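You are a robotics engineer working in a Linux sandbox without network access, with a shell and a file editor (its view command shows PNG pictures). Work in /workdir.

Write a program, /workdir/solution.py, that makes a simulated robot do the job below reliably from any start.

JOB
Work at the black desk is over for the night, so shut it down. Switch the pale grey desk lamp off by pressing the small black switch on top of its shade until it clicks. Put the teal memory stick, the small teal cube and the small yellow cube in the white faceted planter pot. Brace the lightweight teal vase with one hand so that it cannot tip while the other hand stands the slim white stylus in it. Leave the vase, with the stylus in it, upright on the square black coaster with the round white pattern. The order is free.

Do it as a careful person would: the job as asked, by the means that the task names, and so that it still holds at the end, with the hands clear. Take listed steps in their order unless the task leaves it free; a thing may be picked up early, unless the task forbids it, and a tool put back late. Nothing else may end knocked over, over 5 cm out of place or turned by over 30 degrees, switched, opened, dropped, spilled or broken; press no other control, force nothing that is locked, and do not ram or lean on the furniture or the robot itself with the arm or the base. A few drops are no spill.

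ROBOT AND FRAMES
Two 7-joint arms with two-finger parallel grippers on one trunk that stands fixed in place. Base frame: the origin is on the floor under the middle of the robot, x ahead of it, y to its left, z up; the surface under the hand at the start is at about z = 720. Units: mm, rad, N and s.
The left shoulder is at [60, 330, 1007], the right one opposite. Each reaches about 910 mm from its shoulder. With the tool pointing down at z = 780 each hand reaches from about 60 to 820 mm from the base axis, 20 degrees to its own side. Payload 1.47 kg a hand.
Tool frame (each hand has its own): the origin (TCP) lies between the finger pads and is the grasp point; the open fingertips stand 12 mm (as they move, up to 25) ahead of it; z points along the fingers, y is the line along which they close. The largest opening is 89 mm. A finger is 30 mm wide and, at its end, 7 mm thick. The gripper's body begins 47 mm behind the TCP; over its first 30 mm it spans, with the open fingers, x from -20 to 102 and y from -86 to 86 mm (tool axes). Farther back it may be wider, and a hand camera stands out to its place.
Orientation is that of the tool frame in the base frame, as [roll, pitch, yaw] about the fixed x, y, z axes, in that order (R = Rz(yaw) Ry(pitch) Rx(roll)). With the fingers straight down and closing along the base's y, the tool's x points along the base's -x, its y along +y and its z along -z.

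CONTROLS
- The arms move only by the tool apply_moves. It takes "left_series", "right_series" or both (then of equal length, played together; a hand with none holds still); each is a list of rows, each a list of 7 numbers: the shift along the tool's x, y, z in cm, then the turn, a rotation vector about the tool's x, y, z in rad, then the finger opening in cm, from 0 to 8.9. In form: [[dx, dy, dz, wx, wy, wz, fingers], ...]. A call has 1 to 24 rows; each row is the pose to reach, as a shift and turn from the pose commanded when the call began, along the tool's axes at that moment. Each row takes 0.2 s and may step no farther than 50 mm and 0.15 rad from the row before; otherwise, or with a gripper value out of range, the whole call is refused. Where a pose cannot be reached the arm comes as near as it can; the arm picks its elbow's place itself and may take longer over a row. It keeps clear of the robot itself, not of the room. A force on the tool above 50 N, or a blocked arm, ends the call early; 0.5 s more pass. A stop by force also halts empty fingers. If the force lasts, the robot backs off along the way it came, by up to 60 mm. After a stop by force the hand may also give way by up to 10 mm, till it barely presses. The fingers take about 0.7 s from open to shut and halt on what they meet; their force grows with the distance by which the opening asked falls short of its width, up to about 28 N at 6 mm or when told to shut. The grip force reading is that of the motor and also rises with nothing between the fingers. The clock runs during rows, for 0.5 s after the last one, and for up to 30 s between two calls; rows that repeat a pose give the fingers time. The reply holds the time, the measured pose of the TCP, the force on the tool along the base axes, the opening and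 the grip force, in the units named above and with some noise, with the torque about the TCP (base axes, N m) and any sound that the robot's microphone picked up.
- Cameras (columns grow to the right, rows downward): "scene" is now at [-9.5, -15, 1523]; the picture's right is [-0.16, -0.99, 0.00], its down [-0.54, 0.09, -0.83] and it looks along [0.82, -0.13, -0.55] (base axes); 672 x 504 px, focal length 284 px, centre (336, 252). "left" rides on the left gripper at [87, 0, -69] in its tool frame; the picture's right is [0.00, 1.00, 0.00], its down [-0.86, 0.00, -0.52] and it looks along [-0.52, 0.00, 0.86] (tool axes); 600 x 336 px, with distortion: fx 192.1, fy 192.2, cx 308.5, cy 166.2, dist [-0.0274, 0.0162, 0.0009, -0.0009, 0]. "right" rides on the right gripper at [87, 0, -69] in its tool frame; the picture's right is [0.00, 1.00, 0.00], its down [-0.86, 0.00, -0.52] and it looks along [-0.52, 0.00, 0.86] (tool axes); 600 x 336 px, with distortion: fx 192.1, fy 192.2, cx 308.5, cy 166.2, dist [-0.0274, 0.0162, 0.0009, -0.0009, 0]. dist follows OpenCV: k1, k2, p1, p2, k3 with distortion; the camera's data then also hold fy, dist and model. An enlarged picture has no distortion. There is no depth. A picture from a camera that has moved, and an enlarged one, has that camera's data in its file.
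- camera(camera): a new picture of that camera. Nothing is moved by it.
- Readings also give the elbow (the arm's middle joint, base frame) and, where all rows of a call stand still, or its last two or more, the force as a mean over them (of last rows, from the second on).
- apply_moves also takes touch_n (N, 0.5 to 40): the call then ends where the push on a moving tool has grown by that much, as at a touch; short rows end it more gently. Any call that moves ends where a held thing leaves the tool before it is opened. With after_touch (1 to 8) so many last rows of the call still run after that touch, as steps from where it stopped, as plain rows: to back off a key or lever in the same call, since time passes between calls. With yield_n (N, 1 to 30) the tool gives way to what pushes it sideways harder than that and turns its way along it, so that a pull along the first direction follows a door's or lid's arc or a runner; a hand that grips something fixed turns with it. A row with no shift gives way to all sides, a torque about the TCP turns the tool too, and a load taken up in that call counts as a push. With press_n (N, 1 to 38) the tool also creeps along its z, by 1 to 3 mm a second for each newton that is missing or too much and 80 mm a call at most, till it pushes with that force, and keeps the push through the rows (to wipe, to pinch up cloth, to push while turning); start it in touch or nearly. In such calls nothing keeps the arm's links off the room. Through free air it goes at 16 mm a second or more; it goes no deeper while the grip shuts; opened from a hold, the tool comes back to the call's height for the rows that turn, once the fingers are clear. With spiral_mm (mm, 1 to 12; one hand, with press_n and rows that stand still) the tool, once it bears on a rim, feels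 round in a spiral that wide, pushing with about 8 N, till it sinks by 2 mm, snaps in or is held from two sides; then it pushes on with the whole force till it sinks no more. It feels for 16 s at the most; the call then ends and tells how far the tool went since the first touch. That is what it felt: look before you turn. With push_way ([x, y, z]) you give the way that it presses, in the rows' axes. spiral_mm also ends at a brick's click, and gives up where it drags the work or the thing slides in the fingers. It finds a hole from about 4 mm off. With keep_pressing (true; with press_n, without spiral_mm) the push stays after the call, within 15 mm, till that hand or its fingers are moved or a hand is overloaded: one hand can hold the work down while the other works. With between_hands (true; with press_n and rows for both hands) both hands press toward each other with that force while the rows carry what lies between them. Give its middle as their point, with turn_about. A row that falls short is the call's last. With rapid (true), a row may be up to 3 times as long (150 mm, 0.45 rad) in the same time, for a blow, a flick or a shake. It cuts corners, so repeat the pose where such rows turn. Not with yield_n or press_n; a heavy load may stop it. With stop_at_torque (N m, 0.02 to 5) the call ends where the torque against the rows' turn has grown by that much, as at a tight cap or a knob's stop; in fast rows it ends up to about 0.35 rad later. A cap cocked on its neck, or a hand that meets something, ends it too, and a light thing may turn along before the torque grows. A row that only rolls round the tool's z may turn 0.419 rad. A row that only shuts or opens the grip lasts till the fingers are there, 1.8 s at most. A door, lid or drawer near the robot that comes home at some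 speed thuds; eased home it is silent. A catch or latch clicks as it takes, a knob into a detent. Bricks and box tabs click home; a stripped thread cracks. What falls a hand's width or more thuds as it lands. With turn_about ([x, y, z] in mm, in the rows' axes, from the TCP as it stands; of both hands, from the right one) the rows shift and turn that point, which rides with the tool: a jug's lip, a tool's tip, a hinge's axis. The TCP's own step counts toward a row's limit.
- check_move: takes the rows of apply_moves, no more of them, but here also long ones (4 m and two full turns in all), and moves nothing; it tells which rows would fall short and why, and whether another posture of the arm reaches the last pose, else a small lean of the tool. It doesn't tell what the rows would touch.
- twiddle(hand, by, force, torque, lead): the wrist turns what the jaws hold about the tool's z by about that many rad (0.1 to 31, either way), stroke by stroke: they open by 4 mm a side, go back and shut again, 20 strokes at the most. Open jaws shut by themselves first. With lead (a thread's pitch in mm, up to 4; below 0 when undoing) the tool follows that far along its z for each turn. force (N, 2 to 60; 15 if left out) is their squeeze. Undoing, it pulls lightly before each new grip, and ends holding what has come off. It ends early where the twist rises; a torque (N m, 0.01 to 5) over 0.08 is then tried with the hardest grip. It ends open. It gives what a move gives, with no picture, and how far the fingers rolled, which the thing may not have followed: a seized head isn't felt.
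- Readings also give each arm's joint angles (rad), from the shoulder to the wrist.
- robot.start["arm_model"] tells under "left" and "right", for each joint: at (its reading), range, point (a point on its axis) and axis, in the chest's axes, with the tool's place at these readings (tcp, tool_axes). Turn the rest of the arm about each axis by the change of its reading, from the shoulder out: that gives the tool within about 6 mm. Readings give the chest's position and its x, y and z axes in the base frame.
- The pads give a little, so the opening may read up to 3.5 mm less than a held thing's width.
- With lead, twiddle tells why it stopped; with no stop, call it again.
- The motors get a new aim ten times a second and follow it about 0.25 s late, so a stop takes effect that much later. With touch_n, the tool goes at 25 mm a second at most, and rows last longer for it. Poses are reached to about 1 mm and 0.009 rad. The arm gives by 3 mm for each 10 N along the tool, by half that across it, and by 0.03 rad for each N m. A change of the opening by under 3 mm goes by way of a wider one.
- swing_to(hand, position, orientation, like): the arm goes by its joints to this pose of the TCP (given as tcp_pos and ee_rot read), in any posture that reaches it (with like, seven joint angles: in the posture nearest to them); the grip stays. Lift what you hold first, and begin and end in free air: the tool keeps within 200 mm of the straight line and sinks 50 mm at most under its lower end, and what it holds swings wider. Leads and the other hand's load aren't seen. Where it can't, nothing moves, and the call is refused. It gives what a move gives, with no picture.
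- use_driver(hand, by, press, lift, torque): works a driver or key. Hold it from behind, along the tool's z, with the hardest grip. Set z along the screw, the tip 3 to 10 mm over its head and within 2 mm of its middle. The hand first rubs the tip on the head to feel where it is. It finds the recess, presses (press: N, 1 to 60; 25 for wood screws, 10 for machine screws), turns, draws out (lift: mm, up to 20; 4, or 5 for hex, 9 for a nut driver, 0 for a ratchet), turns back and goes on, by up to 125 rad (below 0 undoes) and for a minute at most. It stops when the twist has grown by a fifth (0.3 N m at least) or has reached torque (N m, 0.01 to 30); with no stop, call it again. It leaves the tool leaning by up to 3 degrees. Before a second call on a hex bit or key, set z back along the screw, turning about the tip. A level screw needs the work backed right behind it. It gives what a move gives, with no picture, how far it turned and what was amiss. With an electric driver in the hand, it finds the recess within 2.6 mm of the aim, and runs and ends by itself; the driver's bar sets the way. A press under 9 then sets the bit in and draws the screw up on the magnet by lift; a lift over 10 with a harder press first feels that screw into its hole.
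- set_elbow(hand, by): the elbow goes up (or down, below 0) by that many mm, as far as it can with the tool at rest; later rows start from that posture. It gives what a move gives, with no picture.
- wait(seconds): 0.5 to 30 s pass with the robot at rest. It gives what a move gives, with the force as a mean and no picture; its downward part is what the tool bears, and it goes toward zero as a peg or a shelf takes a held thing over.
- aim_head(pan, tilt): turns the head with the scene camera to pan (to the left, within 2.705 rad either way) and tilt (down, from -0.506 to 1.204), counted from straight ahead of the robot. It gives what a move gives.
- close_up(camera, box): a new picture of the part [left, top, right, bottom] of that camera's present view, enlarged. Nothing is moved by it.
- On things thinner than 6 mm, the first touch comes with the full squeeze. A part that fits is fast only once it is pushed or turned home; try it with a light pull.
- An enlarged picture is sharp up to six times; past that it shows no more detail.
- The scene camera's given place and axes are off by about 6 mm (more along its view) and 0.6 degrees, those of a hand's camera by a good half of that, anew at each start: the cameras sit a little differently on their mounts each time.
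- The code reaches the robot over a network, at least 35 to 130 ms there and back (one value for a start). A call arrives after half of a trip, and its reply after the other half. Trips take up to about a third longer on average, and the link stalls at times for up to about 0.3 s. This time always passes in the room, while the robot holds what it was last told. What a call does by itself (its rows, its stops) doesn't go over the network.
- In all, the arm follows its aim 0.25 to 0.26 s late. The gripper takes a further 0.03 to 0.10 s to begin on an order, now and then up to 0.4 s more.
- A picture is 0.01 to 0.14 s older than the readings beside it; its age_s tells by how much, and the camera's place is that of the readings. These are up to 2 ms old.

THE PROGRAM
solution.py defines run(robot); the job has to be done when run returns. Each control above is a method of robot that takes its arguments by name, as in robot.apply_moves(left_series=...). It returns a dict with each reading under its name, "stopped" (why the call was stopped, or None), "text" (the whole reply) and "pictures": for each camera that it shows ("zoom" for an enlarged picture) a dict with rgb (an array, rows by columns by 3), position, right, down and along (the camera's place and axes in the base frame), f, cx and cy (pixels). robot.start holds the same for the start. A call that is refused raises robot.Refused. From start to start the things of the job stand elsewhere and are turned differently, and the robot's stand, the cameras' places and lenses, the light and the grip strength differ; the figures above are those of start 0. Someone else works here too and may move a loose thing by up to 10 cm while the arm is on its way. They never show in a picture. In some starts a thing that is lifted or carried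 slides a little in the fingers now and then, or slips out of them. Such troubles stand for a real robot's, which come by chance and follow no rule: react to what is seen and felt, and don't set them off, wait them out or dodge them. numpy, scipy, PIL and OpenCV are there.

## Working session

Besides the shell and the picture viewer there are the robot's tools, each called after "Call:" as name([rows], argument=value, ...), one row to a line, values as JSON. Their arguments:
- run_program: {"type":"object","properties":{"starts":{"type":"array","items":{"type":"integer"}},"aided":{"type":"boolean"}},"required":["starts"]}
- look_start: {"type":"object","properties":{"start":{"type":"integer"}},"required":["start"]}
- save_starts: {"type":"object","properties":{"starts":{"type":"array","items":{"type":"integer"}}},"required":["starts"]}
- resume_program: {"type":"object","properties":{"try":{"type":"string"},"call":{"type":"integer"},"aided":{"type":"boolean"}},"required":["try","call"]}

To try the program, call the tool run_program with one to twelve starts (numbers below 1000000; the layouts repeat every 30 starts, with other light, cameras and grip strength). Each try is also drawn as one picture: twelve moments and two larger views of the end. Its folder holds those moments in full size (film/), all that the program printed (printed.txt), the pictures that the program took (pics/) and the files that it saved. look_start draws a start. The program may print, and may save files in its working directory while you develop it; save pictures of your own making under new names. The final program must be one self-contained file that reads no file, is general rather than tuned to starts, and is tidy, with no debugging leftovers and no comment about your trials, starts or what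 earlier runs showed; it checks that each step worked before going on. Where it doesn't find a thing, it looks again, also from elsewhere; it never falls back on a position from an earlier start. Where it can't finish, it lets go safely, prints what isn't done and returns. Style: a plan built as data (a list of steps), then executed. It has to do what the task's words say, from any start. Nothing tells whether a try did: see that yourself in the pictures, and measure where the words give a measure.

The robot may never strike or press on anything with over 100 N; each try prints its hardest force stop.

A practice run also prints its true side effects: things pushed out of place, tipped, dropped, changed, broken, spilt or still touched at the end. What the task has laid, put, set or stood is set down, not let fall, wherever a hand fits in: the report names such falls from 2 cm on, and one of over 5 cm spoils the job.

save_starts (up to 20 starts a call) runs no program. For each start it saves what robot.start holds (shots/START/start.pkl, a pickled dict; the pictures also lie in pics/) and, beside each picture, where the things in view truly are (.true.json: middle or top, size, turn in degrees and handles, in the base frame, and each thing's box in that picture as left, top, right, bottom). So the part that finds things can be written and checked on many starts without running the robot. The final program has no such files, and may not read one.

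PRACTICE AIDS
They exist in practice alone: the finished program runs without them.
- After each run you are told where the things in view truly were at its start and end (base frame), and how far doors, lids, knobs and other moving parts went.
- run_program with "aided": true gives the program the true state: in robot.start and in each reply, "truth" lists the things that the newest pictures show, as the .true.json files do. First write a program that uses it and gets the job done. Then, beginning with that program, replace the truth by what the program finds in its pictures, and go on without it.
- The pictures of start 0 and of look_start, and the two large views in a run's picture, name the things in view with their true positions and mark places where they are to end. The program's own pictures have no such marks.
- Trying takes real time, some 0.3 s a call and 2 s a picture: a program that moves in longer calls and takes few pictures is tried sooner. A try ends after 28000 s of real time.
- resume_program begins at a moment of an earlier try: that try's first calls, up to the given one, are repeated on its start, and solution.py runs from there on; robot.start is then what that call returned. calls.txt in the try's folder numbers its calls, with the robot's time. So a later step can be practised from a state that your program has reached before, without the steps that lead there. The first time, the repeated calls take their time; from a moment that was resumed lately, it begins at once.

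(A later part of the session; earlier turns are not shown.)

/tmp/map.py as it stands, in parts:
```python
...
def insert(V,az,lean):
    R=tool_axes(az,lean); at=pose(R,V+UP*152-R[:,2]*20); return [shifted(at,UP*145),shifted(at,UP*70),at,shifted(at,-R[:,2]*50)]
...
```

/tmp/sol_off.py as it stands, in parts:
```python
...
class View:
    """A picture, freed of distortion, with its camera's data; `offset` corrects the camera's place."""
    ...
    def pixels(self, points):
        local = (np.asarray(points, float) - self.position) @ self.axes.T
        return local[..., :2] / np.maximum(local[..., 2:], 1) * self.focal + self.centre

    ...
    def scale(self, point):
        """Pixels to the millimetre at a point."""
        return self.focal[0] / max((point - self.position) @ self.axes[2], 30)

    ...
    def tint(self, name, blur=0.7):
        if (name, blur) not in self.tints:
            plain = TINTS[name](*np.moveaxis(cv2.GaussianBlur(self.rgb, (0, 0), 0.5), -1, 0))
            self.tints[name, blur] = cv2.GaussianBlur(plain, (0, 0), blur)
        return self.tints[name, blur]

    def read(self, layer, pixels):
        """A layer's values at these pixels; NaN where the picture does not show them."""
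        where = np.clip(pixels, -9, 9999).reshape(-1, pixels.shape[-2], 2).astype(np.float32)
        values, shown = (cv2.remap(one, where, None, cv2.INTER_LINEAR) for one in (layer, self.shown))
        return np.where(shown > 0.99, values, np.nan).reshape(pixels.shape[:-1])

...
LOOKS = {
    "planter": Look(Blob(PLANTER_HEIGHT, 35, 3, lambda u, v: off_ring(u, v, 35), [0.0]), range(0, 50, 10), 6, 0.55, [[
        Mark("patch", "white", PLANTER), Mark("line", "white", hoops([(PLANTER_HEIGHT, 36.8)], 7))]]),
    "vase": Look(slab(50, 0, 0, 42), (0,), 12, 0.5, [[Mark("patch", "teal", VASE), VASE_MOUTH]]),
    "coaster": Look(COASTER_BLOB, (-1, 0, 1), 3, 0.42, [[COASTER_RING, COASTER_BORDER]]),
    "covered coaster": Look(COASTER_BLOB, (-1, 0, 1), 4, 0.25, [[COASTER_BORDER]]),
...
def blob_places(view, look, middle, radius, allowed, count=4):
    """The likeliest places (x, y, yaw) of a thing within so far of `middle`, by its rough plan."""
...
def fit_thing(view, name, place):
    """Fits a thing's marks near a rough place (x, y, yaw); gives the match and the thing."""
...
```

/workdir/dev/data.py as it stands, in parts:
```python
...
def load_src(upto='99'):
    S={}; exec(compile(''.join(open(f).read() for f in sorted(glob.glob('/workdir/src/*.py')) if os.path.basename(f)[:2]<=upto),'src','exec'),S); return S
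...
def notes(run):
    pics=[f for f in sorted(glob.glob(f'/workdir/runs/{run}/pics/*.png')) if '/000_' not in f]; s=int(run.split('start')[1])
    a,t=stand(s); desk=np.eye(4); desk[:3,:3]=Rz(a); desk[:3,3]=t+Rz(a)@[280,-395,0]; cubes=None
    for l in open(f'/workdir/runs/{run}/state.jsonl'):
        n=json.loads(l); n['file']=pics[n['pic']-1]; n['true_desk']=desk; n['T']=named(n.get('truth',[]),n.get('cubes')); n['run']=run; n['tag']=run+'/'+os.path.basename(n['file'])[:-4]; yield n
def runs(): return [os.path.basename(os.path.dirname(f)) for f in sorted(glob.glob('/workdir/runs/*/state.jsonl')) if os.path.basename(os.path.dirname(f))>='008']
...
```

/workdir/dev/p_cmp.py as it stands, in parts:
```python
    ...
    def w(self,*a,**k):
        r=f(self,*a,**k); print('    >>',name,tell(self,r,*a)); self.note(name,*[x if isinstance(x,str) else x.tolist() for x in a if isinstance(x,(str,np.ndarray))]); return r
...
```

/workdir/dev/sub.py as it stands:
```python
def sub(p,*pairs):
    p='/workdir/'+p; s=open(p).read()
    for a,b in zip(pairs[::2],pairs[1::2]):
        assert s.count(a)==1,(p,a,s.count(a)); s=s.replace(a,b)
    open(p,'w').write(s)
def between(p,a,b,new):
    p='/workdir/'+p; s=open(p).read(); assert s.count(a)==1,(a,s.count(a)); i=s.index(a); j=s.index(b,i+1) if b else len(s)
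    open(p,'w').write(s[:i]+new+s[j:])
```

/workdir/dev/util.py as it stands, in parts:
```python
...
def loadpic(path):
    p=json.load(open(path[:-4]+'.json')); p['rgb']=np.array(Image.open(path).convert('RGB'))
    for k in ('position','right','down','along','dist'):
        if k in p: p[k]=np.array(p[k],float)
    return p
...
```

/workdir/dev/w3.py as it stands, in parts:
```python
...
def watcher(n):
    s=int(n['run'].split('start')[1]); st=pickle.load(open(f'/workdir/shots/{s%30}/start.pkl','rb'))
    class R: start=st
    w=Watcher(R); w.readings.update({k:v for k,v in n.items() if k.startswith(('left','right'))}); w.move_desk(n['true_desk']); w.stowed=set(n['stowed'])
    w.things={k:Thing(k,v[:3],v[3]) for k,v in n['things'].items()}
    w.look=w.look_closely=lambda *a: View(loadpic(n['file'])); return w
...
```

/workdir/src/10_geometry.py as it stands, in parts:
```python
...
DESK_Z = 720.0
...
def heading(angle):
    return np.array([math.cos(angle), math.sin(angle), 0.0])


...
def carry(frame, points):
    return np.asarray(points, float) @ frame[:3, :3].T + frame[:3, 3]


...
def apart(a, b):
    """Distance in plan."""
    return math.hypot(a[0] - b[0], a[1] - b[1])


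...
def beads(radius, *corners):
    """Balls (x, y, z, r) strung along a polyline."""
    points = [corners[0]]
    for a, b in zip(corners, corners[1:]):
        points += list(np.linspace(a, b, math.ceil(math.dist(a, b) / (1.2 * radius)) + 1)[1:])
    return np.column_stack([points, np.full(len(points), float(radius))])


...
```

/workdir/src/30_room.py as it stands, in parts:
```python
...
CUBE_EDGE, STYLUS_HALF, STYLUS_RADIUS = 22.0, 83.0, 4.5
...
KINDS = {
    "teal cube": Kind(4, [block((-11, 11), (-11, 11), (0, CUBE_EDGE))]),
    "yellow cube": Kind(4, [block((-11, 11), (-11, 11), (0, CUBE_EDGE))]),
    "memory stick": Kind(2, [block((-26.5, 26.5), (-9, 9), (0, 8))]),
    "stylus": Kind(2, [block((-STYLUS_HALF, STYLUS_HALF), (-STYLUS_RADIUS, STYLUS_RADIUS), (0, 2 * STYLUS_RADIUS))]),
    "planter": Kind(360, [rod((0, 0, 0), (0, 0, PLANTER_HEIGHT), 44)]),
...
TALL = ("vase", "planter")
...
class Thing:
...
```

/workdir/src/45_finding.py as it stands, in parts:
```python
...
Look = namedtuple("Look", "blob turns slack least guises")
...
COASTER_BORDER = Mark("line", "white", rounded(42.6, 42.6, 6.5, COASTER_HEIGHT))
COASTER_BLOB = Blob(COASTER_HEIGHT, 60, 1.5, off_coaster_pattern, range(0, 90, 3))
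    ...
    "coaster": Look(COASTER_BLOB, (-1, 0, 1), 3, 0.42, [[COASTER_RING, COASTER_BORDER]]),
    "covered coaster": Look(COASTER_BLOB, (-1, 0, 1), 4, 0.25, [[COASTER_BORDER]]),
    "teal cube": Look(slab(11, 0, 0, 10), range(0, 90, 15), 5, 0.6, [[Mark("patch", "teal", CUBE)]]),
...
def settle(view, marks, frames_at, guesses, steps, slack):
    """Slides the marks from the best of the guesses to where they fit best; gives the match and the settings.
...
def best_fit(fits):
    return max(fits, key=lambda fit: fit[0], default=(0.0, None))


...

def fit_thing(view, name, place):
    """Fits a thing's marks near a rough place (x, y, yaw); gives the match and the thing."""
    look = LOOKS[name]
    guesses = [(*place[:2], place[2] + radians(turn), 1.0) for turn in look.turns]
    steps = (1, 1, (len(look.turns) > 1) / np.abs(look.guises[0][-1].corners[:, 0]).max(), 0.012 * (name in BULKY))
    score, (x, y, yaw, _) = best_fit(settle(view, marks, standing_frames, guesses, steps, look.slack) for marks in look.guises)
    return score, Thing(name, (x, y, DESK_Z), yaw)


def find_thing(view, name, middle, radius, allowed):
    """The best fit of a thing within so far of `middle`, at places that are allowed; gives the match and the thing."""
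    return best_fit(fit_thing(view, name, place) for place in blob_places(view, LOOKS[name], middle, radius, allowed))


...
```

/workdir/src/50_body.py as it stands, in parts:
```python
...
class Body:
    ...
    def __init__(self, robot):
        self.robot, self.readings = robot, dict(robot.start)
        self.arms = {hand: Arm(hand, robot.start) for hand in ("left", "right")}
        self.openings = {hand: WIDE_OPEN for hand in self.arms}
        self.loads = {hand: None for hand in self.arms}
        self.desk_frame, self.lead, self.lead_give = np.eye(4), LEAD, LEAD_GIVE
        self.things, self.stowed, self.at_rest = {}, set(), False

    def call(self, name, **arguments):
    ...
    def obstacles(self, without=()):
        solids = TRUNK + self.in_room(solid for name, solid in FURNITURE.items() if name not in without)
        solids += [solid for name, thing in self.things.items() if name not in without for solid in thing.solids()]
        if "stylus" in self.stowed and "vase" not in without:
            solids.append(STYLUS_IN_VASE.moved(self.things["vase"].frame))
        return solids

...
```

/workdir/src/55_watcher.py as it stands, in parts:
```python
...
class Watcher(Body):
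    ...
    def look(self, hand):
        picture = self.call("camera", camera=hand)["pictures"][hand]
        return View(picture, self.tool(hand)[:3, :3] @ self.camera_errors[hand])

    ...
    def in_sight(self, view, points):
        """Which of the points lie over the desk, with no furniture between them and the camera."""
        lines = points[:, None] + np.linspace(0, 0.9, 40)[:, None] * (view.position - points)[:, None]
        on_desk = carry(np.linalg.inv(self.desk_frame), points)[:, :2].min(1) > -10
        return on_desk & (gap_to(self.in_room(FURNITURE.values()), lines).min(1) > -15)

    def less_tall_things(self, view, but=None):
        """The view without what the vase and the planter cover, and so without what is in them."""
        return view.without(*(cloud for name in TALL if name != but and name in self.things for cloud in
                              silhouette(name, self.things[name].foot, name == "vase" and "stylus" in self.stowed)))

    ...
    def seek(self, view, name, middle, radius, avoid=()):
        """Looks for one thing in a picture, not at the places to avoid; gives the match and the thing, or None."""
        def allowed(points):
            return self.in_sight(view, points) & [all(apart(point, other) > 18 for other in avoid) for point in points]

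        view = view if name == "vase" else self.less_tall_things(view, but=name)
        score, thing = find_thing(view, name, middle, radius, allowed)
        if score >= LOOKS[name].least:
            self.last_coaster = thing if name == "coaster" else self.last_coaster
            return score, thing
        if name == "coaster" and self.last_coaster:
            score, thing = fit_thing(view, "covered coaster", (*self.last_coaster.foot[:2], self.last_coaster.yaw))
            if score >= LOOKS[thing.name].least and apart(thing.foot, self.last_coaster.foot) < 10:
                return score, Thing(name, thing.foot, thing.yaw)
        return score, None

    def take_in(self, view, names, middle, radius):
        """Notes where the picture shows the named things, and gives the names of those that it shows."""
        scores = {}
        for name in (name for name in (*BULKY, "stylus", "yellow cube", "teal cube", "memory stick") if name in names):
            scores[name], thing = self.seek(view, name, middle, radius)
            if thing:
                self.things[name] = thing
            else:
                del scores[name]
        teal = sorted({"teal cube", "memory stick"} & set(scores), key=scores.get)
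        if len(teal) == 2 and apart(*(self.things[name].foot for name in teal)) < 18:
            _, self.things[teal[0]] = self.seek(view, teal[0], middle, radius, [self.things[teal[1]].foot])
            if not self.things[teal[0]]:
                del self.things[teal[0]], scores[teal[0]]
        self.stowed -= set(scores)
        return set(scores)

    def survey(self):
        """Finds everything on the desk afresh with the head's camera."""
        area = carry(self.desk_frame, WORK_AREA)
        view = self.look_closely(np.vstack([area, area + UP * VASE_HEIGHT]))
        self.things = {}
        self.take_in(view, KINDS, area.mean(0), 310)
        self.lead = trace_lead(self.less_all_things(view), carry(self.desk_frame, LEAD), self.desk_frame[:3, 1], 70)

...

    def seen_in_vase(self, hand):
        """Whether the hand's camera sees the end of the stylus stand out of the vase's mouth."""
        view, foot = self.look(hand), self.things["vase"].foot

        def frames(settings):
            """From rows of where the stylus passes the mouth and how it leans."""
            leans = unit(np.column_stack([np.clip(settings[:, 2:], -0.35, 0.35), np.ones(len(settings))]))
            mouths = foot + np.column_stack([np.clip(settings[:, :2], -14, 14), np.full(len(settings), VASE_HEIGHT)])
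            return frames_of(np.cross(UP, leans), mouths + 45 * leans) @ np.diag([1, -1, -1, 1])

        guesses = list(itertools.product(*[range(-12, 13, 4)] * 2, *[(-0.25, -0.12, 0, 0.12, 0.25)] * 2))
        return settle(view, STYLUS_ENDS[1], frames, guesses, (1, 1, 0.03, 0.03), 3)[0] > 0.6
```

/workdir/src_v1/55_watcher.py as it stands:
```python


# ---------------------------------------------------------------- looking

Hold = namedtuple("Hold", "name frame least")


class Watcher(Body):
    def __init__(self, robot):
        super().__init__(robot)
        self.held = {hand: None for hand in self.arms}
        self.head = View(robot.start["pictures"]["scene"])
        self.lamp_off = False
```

```bash
cd /workdir && cat dev/offline.py dev/p_truth.py; cat dev/fake.py; cut -c1-260 /tmp/offS.txt | head -70
```

```text
import sys,io,os,time,contextlib,traceback; sys.path.insert(0,'/workdir/dev'); os.chdir('/tmp')
from fake import *
S=load(); Body=S['Body']
def one(s,verbose):
    S['RANDOM']=np.random.default_rng(s); f=Fake(s,S); W=[]; init=S['Watcher'].__init__
    def i2(self,r): init(self,r); W.append(self); f.worker=self
    S['Watcher'].__init__=i2; low={}; stage=['']
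    def hook(h,q):
        w=W[0]; old=w.readings; w.readings={**old,**f.r}
        sp=w.space(h,max(f.r[h+'_opening'],1),without=list(w.things)+['lamp cap','vase']); sp.load=None; soft=sp.soft; sp.soft=[]
        g=sp.clearance(q[None],True)[0]; m,r=w.arms[h].balls(q[None],f.r[h+'_opening']); lead=(S['gap_to'](soft,m)-r).min(); w.readings=old
        if g<8: print('   TIGHT',h,round(g),np.round(f.r[h+'_tcp_pos']))
        low['gap']=min(low.get('gap',99),g); low['lead']=min(low.get('lead',99),lead); low['strain']=max(low.get('strain',0),sp.strain(q[None])[0])
    f.hook=hook; out=io.StringIO(); t=time.time(); res='ok'
    try:
        with contextlib.redirect_stdout(sys.stdout if verbose else out): S['run'](f)
    except Exception as e:
        res=repr(e)+' '+' '.join(x.name for x in traceback.extract_tb(e.__traceback__)[1:] if x.name!='_w')
        if verbose: traceback.print_exc()
    S['Watcher'].__init__=init; o=out.getvalue()
    print(s,res,'sim %.0f cpu %.0f calls %d swings %d'%(f.t,time.time()-t,f.n,f.swings),{k:round(float(v),1) for k,v in low.items()},'short',o.count('FALLS'),[l[14:] for l in o.split('\n') if l.startswith(('== carry','== put_'))][:-1],[l for l in o.split('\n') if l and l[0] not in ' =' and not l.startswith(('desk','cubes','The desk'))],flush=True)
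    open(f'/tmp/off{s}.txt','w').write(o)
a=sys.argv[1:]; v='-v' in a
for s in [int(x) for x in a if x!='-v']: one(s,v)

# ---- truth-backed sight (practice only)
import sys as _sys
_TN={'memory stick':'memory stick','printed planter':'planter','printed vase':'vase','stylus':'stylus','coaster':'coaster'}
def _truth(self):
    out={}; cubes=[t for t in self.readings.get('truth',[]) if t['name']=='test cube']
    for t in self.readings.get('truth',[]):
        if t['name'] in _TN: out[_TN[t['name']]]=t
    if not hasattr(self,'_cubes'):
        v=self.head; y=[]
        for t in cubes:
            u,w=v.pixels(t['centre']).astype(int); c=v.rgb[w-5:w+6,u-5:u+6]; y.append((c[...,0]-c[...,1]).mean())
        self._cubes=['teal cube','yellow cube'] if y[0]<y[1] else ['yellow cube','teal cube']; print('cubes',self._cubes)
    if len(cubes)==2: out.update(zip(self._cubes,cubes))
    self._last={**getattr(self,'_last',{}),**out}
    return self._last
def _thing(self,name):
    t=_truth(self)[name]; return Thing(name,at_height(t['centre'],DESK_Z),radians(t['yaw']))
def _glance(self,hand,name):
    self.call('camera',camera=hand); self.note('spot',hand,name)
    for n in ('vase','planter',name):
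        if n in self.things and not (self.held['right'] and self.held['right'].name==n): self.things[n]=_thing(self,n)
    return self.things[name]
def _survey(self):
    pts=carry(self.desk_frame,np.vstack([WORK_AREA,WORK_AREA+UP*60]))
    self.call('close_up',camera='scene',box=self.head.box(pts)); self.note('survey')
    T=_truth(self); self.things={}
    for n in KINDS:
        if n in T:
            home={'stylus':'vase'}.get(n,'planter')
            if n in PINCHES and apart(T[n]['centre'],T[home]['centre'])<35: self.stowed.add(n)
            else: self.things[n]=_thing(self,n); self.stowed.discard(n)
def _desk(self):
    T={t['name']:t for t in self.readings['truth']}; _truth(self)
    if 'masking tape roll' in T:
        t=T['masking tape roll']; R=about(UP,radians(t['yaw']+90)); self.desk_frame=pose(R,t['centre']-R@[525,-615,1080])@pose(np.eye(3),[280,-395,0])
    else: self.desk_frame=pose(np.eye(3),[280,-595,0])
    self.move_desk(self.desk_frame); self.lead=self.lead+self.desk_frame[:3,1]*1.5
    print('desk',self.desk_frame[:3,3])
def _sight_switch(self,guess):
    p=carry(self.tool('right'),(87,0,-69)); return [(p,unit(carry(self.desk_frame,SWITCH_PLACE)-p))]
def _glow(self):
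    self.call('camera',camera='right'); self.note('glow'); self._g=getattr(self,'_g',1)*0.5; return self._g
def _seen_in(self,name):
    self.call('camera',camera='right'); self.note('inplanter',name); T=_truth(self); print('    ',T[name],T['planter']['centre']); return apart(T[name]['centre'],T['planter']['centre'])<32
def _seen_vase(self,hand):
    self.call('camera',camera=hand); self.note('invase',hand); T=_truth(self); print('    ',T['stylus'],T['vase']); return apart(T['stylus']['centre'],T['vase']['centre'])<20
def _sight_stylus(self,tip,down):
    self.call('camera',camera='left'); self.note('hanging',tip.tolist(),down.tolist()); T=_truth(self)
    c=carry(np.linalg.inv(self.tool('right')),T['stylus']['centre']); c[1]=0
    grip=tip-down*(STYLUS_HALF+PINCHES['stylus'].asides[0]); d=unit(c-grip); t=c+d*STYLUS_HALF
    print('    ',T['stylus'],'tip',tip.round(1),'->',t.round(1))
    return at_height(T['vase']['centre'],DESK_Z+VASE_HEIGHT),t,d
def _slide(self):
    h=self.held['right']; c=carry(np.linalg.inv(self.tool('right')),_truth(self)[h.name]['centre']); m=carry(h.frame,KINDS[h.name].solids[0].middle)
    print('     in hand',c.round(1),'thought',m.round(1),_truth(self)[h.name]['tilt']); return (c-m)[0] if h.name=='memory stick' else 0.0
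Watcher.glance=_glance; Watcher.calibrate=lambda *a:None; Watcher.survey=_survey; Watcher.find_desk=_desk; Watcher.sight_switch=_sight_switch; Watcher.align_desk=lambda s,p:None
Watcher.lamp_glow=_glow; Watcher.seen_in_planter=_seen_in; Watcher.seen_in_vase=_seen_vase; Watcher.sight_stylus=_sight_stylus; Watcher.slide_in_hand=_slide

Watcher.scan=lambda self,hand,names:_survey(self)
"A kinematic stand-in for the robot, to try plans offline."
import os,pickle,json,numpy as np,time
from scipy.spatial.transform import Rotation
WID={'test cube':21,'memory stick':17,'stylus':8,'printed vase':83}
class Fake:
    class Refused(Exception): pass
    def __init__(s,start,S,verbose=True):
        s.start=pickle.load(open(f'/workdir/shots/{start%30}/start.pkl','rb')); s.S=S; s.v=verbose
        s.arms={h:S['Arm'](h,s.start) for h in ('left','right')}; s.t=0; s.n=0; s.hold={'left':None,'right':None}; s.hook=None; s.swings=0; s.ax={}; s.rng=np.random.default_rng(start); s.trouble=start>=30; s.moves=2; s.slips=1
        s.T=json.load(open(f'/workdir/shots/{start%30}/pics/000_scene.true.json'))['things']
        for c in ('right','left'):
            s.T+=[t for t in json.load(open(f'/workdir/shots/{start%30}/pics/000_{c}.true.json'))['things'] if t['name'] not in [u['name'] for u in s.T]]
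        s.start['truth']=json.loads(json.dumps(s.T)); s.r=dict(s.start)
    def _set(s,h,q):
        T=s.arms[h].tool_poses(q[None])[0]
        s.r[h+'_joint angles']=list(q); s.r[h+'_tcp_pos']=list(T[:3,3]); s.r[h+'_ee_rot']=list(Rotation.from_matrix(T[:3,:3]).as_euler('xyz'))
        if s.hold[h]:
            for (t,c),a in zip(s.hold[h],s.ax[h]):
                t['centre']=list(T[:3,:3]@c+T[:3,3]); a=T[:3,:3]@a; t['yaw']=np.degrees(np.arctan2(a[1],a[0]))
        if s.hook: s.hook(h,q)
    def _rep(s,**k): s.n+=1; return dict(s.r,stopped=None,text='click' if 0 else '',pictures=k.get('p',{}),time=round(s.t,1),truth=json.loads(json.dumps(s.T)))
    def swing_to(s,hand,position,orientation,like):
        d=np.abs(np.array(like)-s.r[hand+'_joint angles']).max(); s.t+=.6+d*1.2; s.swings+=1
        s._set(hand,np.array(like)); return s._rep()
    def apply_moves(s,**k):
        for h in s.arms:
            rows=k.get(h+'_series')
            if not rows: continue
            q=np.array(s.r[h+'_joint angles']);T0=s.arms[h].tool_poses(q[None])[0]; s.t+=.5+.2*len(rows); prev=np.zeros(6)
            for row in rows:
                assert np.linalg.norm(np.array(row[:3])-prev[:3])<=5 and (Rotation.from_rotvec(prev[3:]).inv()*Rotation.from_rotvec(row[3:6])).magnitude()<=.15,'row too long'; prev=np.array(row[:6])
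                T=T0@s.S['pose'](Rotation.from_rotvec(row[3:6]).as_matrix(),np.array(row[:3])*10)
                q,ok=s.arms[h].solve(q[None],T,8);q=q[0]
                if not ok[0]: print('  FALLS SHORT',h,np.round(T[:3,3]),q.round(2))
                if not s.hold[h]: s.r[h+'_opening']=row[6]*10
                elif row[6]>0: s.hold[h]=None; s.r[h+'_opening']=row[6]*10
                s._set(h,q)
            if rows[-1][6]==0 and not s.hold[h] and len(rows)==1:
                c=[(max(0,np.linalg.norm((T[:3,3]-t['centre'])[:2])-{'stylus':60,'memory stick':15}.get(t['name'],0)),i) for i,t in enumerate(s.T) if t['name'] in WID and abs(T[2,3]-t['centre'][2])<60]
                c=[(abs(d)-20*(s.T[i]['name']=='printed vase'),i) for d,i in c if abs(d)<20]
                if c:
                    t=s.T[min(c)[1]]; ts=[t]+[u for u in s.T if t['name']=='printed vase' and u['name']=='stylus' and u['centre'][2]>770 and h=='right']
                    s.hold[h]=[(u,T[:3,:3].T@(u['centre']-T[:3,3])) for u in ts]; s.r[h+'_opening']=WID[t['name']]
                    if t['name']=='printed vase': s.r[h+'_opening']=83 if T[2,3]<800 else 68
                    if t['name']=='memory stick' and abs(np.cos(np.radians(t['yaw']))*T[0,1]+np.sin(np.radians(t['yaw']))*T[1,1])>.7: s.r[h+'_opening']=53
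                    s.ax[h]=[T[:3,:3].T@[np.cos(np.radians(u['yaw'])),np.sin(np.radians(u['yaw'])),0] for u in ts]
            if s.trouble and len(rows)>8:
                if s.hold[h] and s.slips and s.hold[h][0][0]['name']!='printed vase' and s.rng.random()<.12 and not 'touch_n' in k:
                    t=s.hold[h][0][0]; s.hold[h]=None; s.r[h+'_opening']=0; s.slips-=1; t['centre'][2]=724; s.shove(t,60,'slip'); return dict(s._rep(),stopped='the held thing left the tool')
                near=[t for t in s.T if t['name'] in (*WID,'coaster','printed planter') and 50<np.linalg.norm(T[:3,3]-t['centre'])<150 and s.loose(t)]
                if near and s.moves and s.rng.random()<.25 and not 'touch_n' in k: s.moves-=1; s.shove(near[s.rng.integers(len(near))],100,'move')
        return s._rep()
    def loose(s,t):
        return all(t is not u for h in s.hold.values() for u,_ in h or []) and all(u is t or np.hypot(*np.subtract(u['centre'],t['centre'])[:2])>25 for u in s.T)
    def shove(s,t,by,what):
        S=s.S; w=s.worker; name={'printed vase':'vase','printed planter':'planter','test cube':'teal cube'}.get(t['name'],t['name']); r={'vase':50,'planter':48,'coaster':60,'stylus':10}.get(name,25)
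        others=w.in_room(S['FURNITURE'].values())+[x for u in s.T if u is not t for n in [{'printed vase':'vase','printed planter':'planter','test cube':'teal cube'}.get(u['name'],u['name'])] if n in S['KINDS'] for x in S['Thing'](n,S['at_height'](u['centre'],720),np.radians(u['yaw'])).solids()]
        for _ in range(200):
            c=np.array(t['centre'])+S['heading'](s.rng.uniform(0,7))*s.rng.uniform(.4,1)*by; P=np.array([S['at_height'](c,725)+k*S['heading'](np.radians(t['yaw']))*(name=='stylus') for k in (-83,-40,0,40,83)])
            L=S['carry'](np.linalg.inv(w.desk_frame),P)
            if S['gap_to'](others,P).min()>r+8 and L[:,:2].min()>r*.7 and L[:,0].max()<430 and L[:,1].max()<500:
                print(what,name,np.round(t['centre'][:2]),np.round(c[:2])); t['centre']=list(c); return
    def camera(s,camera): return s._rep(p={camera:s.start['pictures'][camera]})
    def __getattr__(s,n):
        return lambda **k: s._rep()
def load():
    S={}; exec(compile(open(os.environ.get('SOL','/workdir/solution.py')).read(),'solution.py','exec'),S); return Scut: /tmp/offS.txt: No such file or directory
```

```bash
cd /workdir && ls /tmp/*.py /tmp/off*.txt 2>/dev/null | head -20; time python3 -W ignore /tmp/f2.py 2>&1 | sed 's/ ends.*//' | sort -k1,1 -k3,3r | cut -c1-90
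```

```text
/tmp/c1.py
/tmp/c2.py
/tmp/c3.py
/tmp/c5.py
/tmp/cab.py
/tmp/f1.py
/tmp/f2.py
/tmp/map.py
/tmp/off0.txt
/tmp/off1.txt
/tmp/off10.txt
/tmp/off11.txt
/tmp/off12.txt
/tmp/off13.txt
/tmp/off14.txt
/tmp/off15.txt
/tmp/off16.txt
/tmp/off17.txt
/tmp/off18.txt
/tmp/off19.txt
TRUE  008_start0/087_right 1.00 bright 2.18 abs 184
TRUE  010_start47/107_right 1.00 bright 1.24 abs 207
TRUE  010_start59/090_right 1.00 bright 1.88 abs 189
TRUE  011_start0/101_right 1.00 bright 1.73 abs 171
TRUE  011_start0/115_right 1.00 bright 1.05 abs 182
TRUE  012_start4/101_right 1.00 bright 1.41 abs 232
TRUE  012_start7/081_right 1.00 bright 0.44 abs 205
TRUE  011_start0/023_zoom 0.99 bright 0.43 abs 229
TRUE  012_start7/026_zoom 0.99 bright -0.08 abs 189
TRUE  010_start47/018_zoom 0.98 bright 0.31 abs 224
TRUE  012_start7/096_right 0.98 bright 1.11 abs 211
TRUE  008_start0/018_zoom 0.97 bright 0.53 abs 233
TRUE  009_start0/001_zoom 0.97 bright 0.49 abs 246
TRUE  012_start31/113_right 0.97 bright 1.58 abs 203
TRUE  010_start59/019_zoom 0.96 bright 0.07 abs 203
TRUE  012_start4/023_zoom 0.96 bright 0.16 abs 203
TRUE  012_start4/050_zoom 0.96 bright 0.17 abs 209
TRUE  010_start31/112_right 0.94 bright 1.45 abs 158
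TRUE  010_start31/020_zoom 0.93 bright 0.47 abs 234
TRUE  012_start31/025_zoom 0.92 bright 0.52 abs 229
TRUE  010_start31/124_right 0.91 bright 1.02 abs 160
TRUE  010_start31/067_zoom 0.90 bright 0.44 abs 226
TRUE  010_start31/080_zoom 0.90 bright 0.40 abs 226
TRUE  010_start31/092_zoom 0.90 bright 0.40 abs 226
TRUE  010_start31/121_zoom 0.77 bright 0.16 abs 215
TRUE  010_start31/160_right 0.64 bright -3.45 abs 53
TRUE0 11 0.99 bright -0.29 abs 233
TRUE0 15 0.99 bright -0.39 abs 225
TRUE0 20 0.99 bright -0.34 abs 211
TRUE0 26 0.99 bright -0.98 abs 174
TRUE0 28 0.99 bright -0.35 abs 200
TRUE0 3 0.99 bright -0.07 abs 232
TRUE0 6 0.99 bright 0.04 abs 221
TRUE0 13 0.98 bright -0.25 abs 226
TRUE0 21 0.98 bright -0.26 abs 230
TRUE0 24 0.98 bright -0.31 abs 216
TRUE0 8 0.98 bright -0.47 abs 200
TRUE0 9 0.98 bright -0.27 abs 197
TRUE0 17 0.97 bright -0.17 abs 233
TRUE0 23 0.97 bright -0.32 abs 220
TRUE0 25 0.97 bright -0.45 abs 202
TRUE0 27 0.97 bright -0.42 abs 160
TRUE0 10 0.95 bright -0.45 abs 198
TRUE0 12 0.95 bright -0.52 abs 182
TRUE0 16 0.95 bright -0.75 abs 201
TRUE0 18 0.95 bright -0.34 abs 212
TRUE0 5 0.94 bright -0.58 abs 207
TRUE0 0 0.93 bright -0.72 abs 200
TRUE0 14 0.93 bright -0.41 abs 195
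TRUE0 19 0.93 bright -0.28 abs 225
TRUE0 1 0.92 bright -0.51 abs 190
TRUE0 29 0.91 bright -0.47 abs 197
TRUE0 2 0.88 bright -0.65 abs 194
TRUE0 22 0.87 bright -0.33 abs 208
TRUE0 4 0.87 bright -0.41 abs 197
TRUE0 7 0.83 bright -0.94 abs 175
false 012_start4/156_right 0.96 bright -2.54 abs 104
false 010_start47/177_zoom 0.94 bright -2.14 abs 109
false 012_start31/212_zoom 0.92 bright -2.21 abs 108
false 012_start31/301_zoom 0.92 bright -2.27 abs 106
false 012_start31/170_zoom 0.91 bright -2.17 abs 108
false 012_start31/191_zoom 0.91 bright -2.12 abs 108
false 012_start31/211_zoom 0.91 bright -2.14 abs 110
false 012_start31/249_right 0.91 bright -0.78 abs 103
false 012_start31/273_zoom 0.91 bright -2.11 abs 111
false 012_start31/274_zoom 0.91 bright -2.20 abs 108
false 012_start31/275_zoom 0.91 bright -2.18 abs 109
false 012_start31/320_zoom 0.91 bright -2.09 abs 110
false 012_start31/190_zoom 0.90 bright -2.11 abs 108
false 012_start4/154_right 0.89 bright -1.12 abs 117
false 012_start4/206_zoom 0.89 bright -1.92 abs 111
false 012_start4/185_zoom 0.88 bright -2.45 abs 94
false 012_start4/207_zoom 0.88 bright -2.04 abs 106
false 012_start4/212_right 0.88 bright -2.47 abs 96
false 012_start4/218_right 0.87 bright -3.49 abs 67
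false 012_start31/198_right 0.86 bright -1.20 abs 115
false 012_start4/237_right 0.86 bright -3.26 abs 73
false 011_start0/164_zoom 0.85 bright -1.45 abs 135
false 012_start31/226_zoom 0.85 bright -2.58 abs 96
false 012_start31/297_right 0.85 bright -2.80 abs 52
false 012_start4/164_zoom 0.85 bright -2.37 abs 97
false 012_start4/151_zoom 0.84 bright -2.63 abs 91
false 012_start4/163_zoom 0.83 bright -2.55 abs 91
false 012_start31/196_right 0.82 bright -1.96 abs 93
false 012_start4/229_right 0.82 bright -0.23 abs 189
false 012_start31/280_right 0.79 bright -1.05 abs 95
false 012_start4/150_zoom 0.79 bright -3.06 abs 79
false 012_start7/147_zoom 0.79 bright -3.10 abs 79
false 012_start4/262_zoom 0.78 bright -2.01 abs 108
false 012_start4/263_zoom 0.78 bright -2.04 abs 107
false 012_start4/268_zoom 0.78 bright -2.05 abs 107
false 012_start31/203_right 0.77 bright -1.62 abs 100
false 012_start31/206_right 0.77 bright -1.68 abs 72
false 012_start31/246_zoom 0.76 bright -2.28 abs 105
false 012_start31/251_right 0.75 bright -2.11 abs 94
false 012_start31/268_right 0.75 bright -1.10 abs 82
false 012_start31/200_right 0.74 bright 0.41 abs 161
false 012_start31/223_right 0.74 bright -1.84 abs 88
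false 012_start31/245_zoom 0.73 bright -2.42 abs 101
false 012_start4/231_right 0.73 bright -2.62 abs 85
false 012_start31/221_right 0.72 bright -0.30 abs 119
false 012_start31/278_right 0.71 bright -1.50 abs 86
false 010_start59/137_zoom 0.69 bright -2.05 abs 108
false 012_start4/167_right 0.69 bright -1.60 abs 106
false 012_start4/266_right 0.69 bright -2.19 abs 102
false 010_start59/160_zoom 0.66 bright -0.88 abs 154
false 012_start4/210_right 0.66 bright -0.23 abs 188
false 012_start31/217_right 0.64 bright -2.06 abs 84
false 012_start4/158_right 0.64 bright -1.95 abs 98
real	1m51.221s
user	1m47.219s
sys	0m4.658s
```

```bash
cd /workdir && cat > /tmp/cc.py <<'E'
import sys; sys.path.insert(0,'/workdir/dev')
from data import *
S=load_src('55'); globals().update(S)
ims=[]; done=set()
for run in runs():
    for n in notes(run):
        if n['what'][0]!='survey' or 'vase' not in n['T'] or 'coaster' not in n['T'] or run in done: continue
        c,vv=n['T']['coaster'],n['T']['vase']
        if apart(c['centre'],vv['centre'])>20: continue
        done.add(run); v=View(loadpic(n['file'])); p=v.pixels(np.array(c['centre'])+[0,0,40]).astype(int)
        im=np.pad(v.rgb.astype(np.uint8),((100,100),(100,100),(0,0)))[p[1]+100-80:p[1]+100+80,p[0]+100-70:p[0]+100+70]
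        im=cv2.resize(im,None,fx=2.4,fy=2.4,interpolation=cv2.INTER_CUBIC); cv2.putText(im,run,(3,14),0,.5,(255,255,0)); ims.append(im); print(n['tag'],v.rgb.shape,v.scale(np.array(c['centre'])))
while len(ims)%4: ims.append(ims[0]*0)
cv2.imwrite('/tmp/cc.png',np.vstack([np.hstack(ims[k:k+4]) for k in range(0,len(ims),4)])[...,::-1])
E
python3 -W ignore /tmp/cc.py
```

```text
010_start31/191_zoom (504, 672, 3) 0.750832392094317
010_start47/177_zoom (504, 672, 3) 0.6021292479091049
010_start59/160_zoom (504, 672, 3) 0.8074638093560498
011_start0/164_zoom (504, 672, 3) 0.7333469455826952
012_start31/170_zoom (504, 672, 3) 0.7460912759794068
012_start4/150_zoom (504, 672, 3) 0.7312328354362543
012_start7/147_zoom (504, 672, 3) 0.749773494739492
```

View /tmp/cc.png

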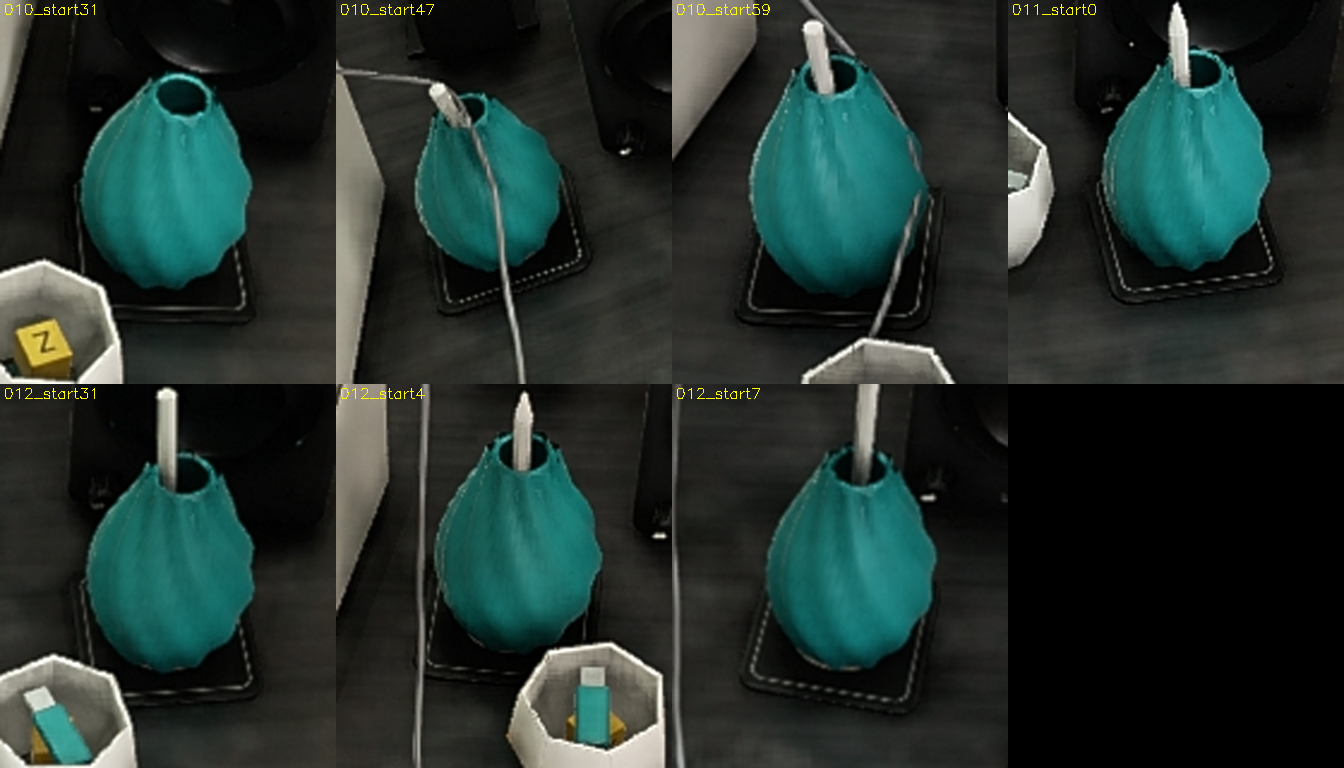

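```bash
cd /workdir && cat > /tmp/cc2.py <<'E'
from w3 import *
done={}
for run in runs():
    for n in notes(run):
        if n['what'][0]!='survey' or 'vase' not in n['T'] or 'coaster' not in n['T'] or done.get(run,0)>1: continue
        c,vv=n['T']['coaster'],n['T']['vase']
        if apart(c['centre'],vv['centre'])>20: continue
        done[run]=done.get(run,0)+1; w=watcher(n); v0=w.look(); w.things={}; w.stowed={'stylus'}
        w.take_in(v0,TALL,np.array(c['centre']),300); v=w.less_tall_things(v0)
        p=np.array([*c['centre'][:2],radians(c['yaw'])]); s0,t0=fit_thing(v,'covered coaster',p)
        null=[]
        for a in np.radians(np.arange(0,360,30)):
            for r in (20,45):
                q=p+r*heading(a); s,t=fit_thing(v,'covered coaster',q)
                if apart(t.foot,q)<10: null.append(s)
        wide=[fit_thing(v,'covered coaster',q) for q in blob_places(v,LOOKS['covered coaster'],w.things['vase'].foot,90,lambda p:w.in_sight(v,p),8)]
        print(n['tag'],f'{s0:.2f}',(t0.foot-c['centre'])[:2].round(),'null',np.sort(null)[::-1][[0,2,4,8]].round(2),'wide',[(round(float(s),2),round(apart(t.foot,c['centre']))) for s,t in wide],'invase',w.seen_in_vase('left'))
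E
cd dev; PYTHONPATH=. python3 -W ignore /tmp/cc2.py
```

```text
Traceback (most recent call last):
  File "/tmp/cc2.py", line 1, in <module>
    from w3 import *
  File "/workdir/dev/w3.py", line 2, in <module>
    from data import *
  File "/workdir/dev/data.py", line 3, in <module>
    from util import *
  File "/workdir/dev/util.py", line 1, in <module>
    import json,pickle,numpy as np,cv2
ModuleNotFoundError: No module named 'cv2'
```

```bash
cd /workdir && echo "PP=$PYTHONPATH"; cp /tmp/cc2.py dev/cc2.py; python3 -W ignore dev/cc2.py
```

```text
010_start31/191_zoom 0.52 [-4.  4.] null [0.28 0.17 0.14 0.05] wide [(0.52, 5), (0.2, 60), (0.08, 89), (0.04, 112), (0.07, 78), (0.14, 90), (0.14, 89), (0.23, 18)] invase False
010_start31/205_zoom 0.53 [-4.  4.] null [0.28 0.18 0.15 0.06] wide [(0.53, 5), (0.22, 60), (0.08, 89), (0.07, 111), (0.05, 82), (-0.03, 111), (0.14, 90), (-0.0, 80)] invase False
010_start47/177_zoom 0.22 [ 0. -2.] null [0.29 0.18 0.11 0.05] wide [(0.21, 77), (0.23, 88), (0.21, 100), (0.63, 8), (0.15, 85), (0.11, 50), (0.02, 72), (0.18, 108)] invase True
010_start59/160_zoom 0.66 [0. 2.] null [0.33 0.12 0.08 0.01] wide [(0.29, 31), (0.1, 24), (0.21, 11), (0.11, 82), (0.09, 77), (0.08, 78), (0.1, 59), (0.02, 128)] invase True
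011_start0/164_zoom 0.12 [ 4. -2.] null [0.35 0.23 0.11 0.05] wide [(0.72, 13), (0.23, 22), (0.14, 74), (0.0, 66), (0.19, 80), (0.12, 79), (0.08, 94), (-0.0, 48)] invase True
012_start31/170_zoom 0.17 [4. 1.] null [0.21 0.16 0.12 0.04] wide [(0.5, 6), (0.03, 82), (0.04, 91), (0.07, 66), (-0.04, 33), (0.0, 41), (0.12, 92), (0.13, 91)] invase True
012_start31/245_zoom 0.19 [4. 1.] null [0.27 0.17 0.14 0.04] wide [(0.56, 5), (0.02, 79), (0.26, 15), (0.03, 87), (-0.06, 34), (0.05, 36), (0.11, 92), (0.16, 34)] invase True
012_start4/150_zoom 0.10 [2. 2.] null [0.36 0.34 0.17 0.03] wide [(0.36, 28), (0.31, 8), (0.32, 48), (0.35, 58), (0.36, 48), (0.34, 76), (0.39, 94), (0.13, 96)] invase True
012_start4/151_zoom 0.11 [2. 2.] null [0.36 0.16 0.13 0.04] wide [(0.36, 26), (0.31, 9), (0.32, 48), (0.36, 58), (0.33, 83), (0.34, 75), (0.13, 96), (0.14, 73)] invase True
012_start7/147_zoom 0.75 [-4. -2.] null [0.3  0.19 0.16 0.02] wide [(0.75, 4), (0.26, 110), (0.27, 88), (0.28, 78), (0.21, 77), (0.24, 60), (0.24, 99), (0.3, 48)] invase True
```

```bash
cd /workdir && cat > /tmp/e1.py <<'E'
import sys; sys.path.insert(0,'/workdir/dev')
from sub import *
sub('src/45_finding.py',
'''    score, (x, y, yaw, _) = best_fit(settle(view, marks, standing_frames, guesses, steps, look.slack) for marks in look.guises)
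    return score, Thing(name, (x, y, DESK_Z), yaw)
''','''    score, (x, y, yaw, _) = best_fit(settle(view, marks, standing_frames, guesses, steps, look.slack) for marks in look.guises)
    thing = Thing(name, (x, y, DESK_Z), yaw)
    if name == "stylus":
        score -= 0.3 * dimness(view, carry(thing.frame, beads(STYLUS_RADIUS, (-60, 0, 5), (60, 0, 5))[:, :3]))
    return score, thing
''',
'''def fit_thing(view, name, place):''','''def dimness(view, points):
    """How much darker the picture is at the points than at its palest; this tells the grey lead from the stylus."""
    layer = view.tint("white")
    values = view.read(layer, view.pixels(points))
    return max(np.percentile(layer, 97) - np.nanmedian(values), 0) if np.isfinite(values).any() else 0.0


def fit_thing(view, name, place):''',
'''Look(COASTER_BLOB, (-1, 0, 1), 4, 0.25, [[COASTER_BORDER]])''','''Look(COASTER_BLOB, (-1, 0, 1), 4, 0.45, [[COASTER_BORDER]])''')
sub('src/55_watcher.py',
'''        if score >= LOOKS[name].least:
            self.last_coaster = thing if name == "coaster" else self.last_coaster
            return score, thing
        if name == "coaster" and self.last_coaster:
            score, thing = fit_thing(view, "covered coaster", (*self.last_coaster.foot[:2], self.last_coaster.yaw))
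            if score >= LOOKS[thing.name].least and apart(thing.foot, self.last_coaster.foot) < 10:
                return score, Thing(name, thing.foot, thing.yaw)
        return score, None
''','''        return score, thing if score >= LOOKS[name].least + 0.12 * (name in self.stowed) else None

    def seek_covered_coaster(self, view, last):
        """Looks for the coaster's border round the vase's foot; at its last place, a little of that is enough."""
        view, foot = self.less_tall_things(view), self.things["vase"].foot
        score, thing = fit_thing(view, "covered coaster", (*last.foot[:2], last.yaw))
        stayed = apart(thing.foot, last.foot) < 10 and apart(foot, last.foot) < 100
        score, thing = best_fit([((score + 0.3) * stayed, last),
                                 find_thing(view, "covered coaster", foot, 90, lambda points: self.in_sight(view, points))])
        if score >= LOOKS["covered coaster"].least:
            self.things["coaster"] = Thing("coaster", thing.foot, thing.yaw)
''',
'''        self.stowed -= set(scores)
        return set(scores)
''','''        self.stowed -= set(scores)
        self.offered -= set(scores)
''',
'''"""Notes where the picture shows the named things, and gives the names of those that it shows."""''','''"""Notes where on the desk the picture shows the named things."""''',
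'''        self.things = {}
        self.take_in(view, KINDS, area.mean(0), 310)
''','''        self.last_coaster, self.things = self.things.get("coaster", self.last_coaster), {}
        self.take_in(view, KINDS, area.mean(0), 310)
        if "vase" in self.things and "coaster" not in self.things and self.last_coaster:
            self.seek_covered_coaster(view, self.last_coaster)
        if "vase" in self.things and "stylus" in self.offered - self.stowed and self.seen_in_vase(view):
            self.stowed.add("stylus")
''',
'''name == "vase" and "stylus" in self.stowed)))''','''name == "vase" and "stylus" in self.offered)))''',
'''    def seen_in_vase(self, hand):
        """Whether the hand's camera sees the end of the stylus stand out of the vase's mouth."""
        view, foot = self.look(hand), self.things["vase"].foot
''','''    def seen_in_vase(self, view):
        """Whether the picture shows the end of the stylus standing out of the vase's mouth."""
        foot = self.things["vase"].foot
''')
sub('src/50_body.py',
'''        self.things, self.stowed, self.at_rest = {}, set(), False
''','''        self.things, self.at_rest = {}, False
        # The small things that were brought to the mouth of their vessel, and those of them that were seen in it.
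        self.offered, self.stowed = set(), set()
''',
'''        if "stylus" in self.stowed and "vase" not in without:''','''        if "stylus" in self.offered and "vase" in self.things and "vase" not in without:''')
E
python3 /tmp/e1.py; grep -n "stowed\|offered" src/*
```

```text
src/50_body.py:20:        self.offered, self.stowed = set(), set()
src/50_body.py:46:        if "stylus" in self.offered and "vase" in self.things and "vase" not in without:
src/55_watcher.py:112:                              silhouette(name, self.things[name].foot, name == "vase" and "stylus" in self.offered)))
src/55_watcher.py:126:        return score, thing if score >= LOOKS[name].least + 0.12 * (name in self.stowed) else None
src/55_watcher.py:152:        self.stowed -= set(scores)
src/55_watcher.py:153:        self.offered -= set(scores)
src/55_watcher.py:163:        if "vase" in self.things and "stylus" in self.offered - self.stowed and self.seen_in_vase(view):
src/55_watcher.py:164:            self.stowed.add("stylus")
src/60_skills.py:120:        missing = lambda: [name for name in names if name not in self.things and name not in self.stowed]
src/60_skills.py:336:        self.stowed.add(name)
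src/60_skills.py:555:        self.stowed.add("stylus")
src/70_plan.py:9:    Step("put the teal cube in the planter", "stow", ("teal cube",), lambda worker: "teal cube" in worker.stowed),
src/70_plan.py:10:    Step("put the yellow cube in the planter", "stow", ("yellow cube",), lambda worker: "yellow cube" in worker.stowed),
src/70_plan.py:11:    Step("put the memory stick in the planter", "stow", ("memory stick",), lambda worker: "memory stick" in worker.stowed),
src/70_plan.py:12:    Step("stand the stylus in the braced vase", "stand_stylus", (), lambda worker: "stylus" in worker.stowed),
```

```bash
cd /workdir && for r in runs/*; do grep -n -B2 "MOVED" $r/printed.txt | grep -v "MOVED stylus" | grep -A0 "MOVED" | sed "s|^|$r |" | head -5; done | cut -c1-170; grep -il "slip\|left the" runs/*/printed.txt
```

```text
runs/008_start0 79:      MOVED printed vase [551.0, -315.0, 780.0] -> [554.0, -316.0, 780.0]
runs/008_start0 --
runs/008_start0 129:      MOVED coaster [640.0, -210.0, 722.0] -> [679.0, -212.0, 722.0]
runs/009_start0 33:      MOVED printed vase [553.0, -316.0, 780.0] -> [552.0, -320.0, 780.0]
runs/009_start0 --
runs/009_start0 36:      MOVED printed vase [552.0, -320.0, 780.0] -> [552.0, -323.0, 780.0]
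runs/009_start0 --
runs/009_start0 39:      MOVED printed vase [552.0, -323.0, 780.0] -> [552.0, -323.0, 797.0]
runs/010_start31 63:      MOVED memory stick [410.0, 7.0, 724.0] -> [413.0, 9.0, 726.0]
runs/010_start31 --
runs/010_start31 70:      MOVED memory stick [393.0, -51.0, 728.0] -> [410.0, -59.0, 727.0]
runs/010_start31 --
runs/010_start31 75:      MOVED memory stick [410.0, -59.0, 727.0] -> [374.0, -97.0, 729.0]
runs/010_start47 151:      MOVED memory stick [437.0, -9.0, 772.0] -> [443.0, -23.0, 772.0]
runs/010_start47 152:      MOVED printed planter [436.0, -9.0, 752.0] -> [442.0, -22.0, 752.0]
runs/010_start47 153:      MOVED test cube [436.0, -10.0, 735.0] -> [441.0, -22.0, 735.0]
runs/010_start47 154:      MOVED test cube2 [438.0, -8.0, 757.0] -> [444.0, -22.0, 757.0]
runs/010_start59 158:      MOVED memory stick [516.0, -363.0, 772.0] -> [511.0, -377.0, 772.0]
runs/010_start59 159:      MOVED printed planter [517.0, -364.0, 752.0] -> [512.0, -379.0, 752.0]
runs/010_start59 160:      MOVED test cube [517.0, -365.0, 735.0] -> [511.0, -379.0, 735.0]
runs/010_start59 161:      MOVED test cube2 [519.0, -366.0, 757.0] -> [513.0, -381.0, 757.0]
runs/011_start0 40:      MOVED test cube [302.0, -164.0, 731.0] -> [302.0, -161.0, 731.0]
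runs/011_start0 --
runs/011_start0 50:      MOVED printed planter [654.0, -98.0, 752.0] -> [654.0, -95.0, 752.0]
runs/011_start0 --
runs/011_start0 100:      MOVED printed vase [551.0, -315.0, 780.0] -> [553.0, -313.0, 780.0]
runs/008_start0/printed.txt
runs/010_start31/printed.txt
runs/010_start59/printed.txt
```

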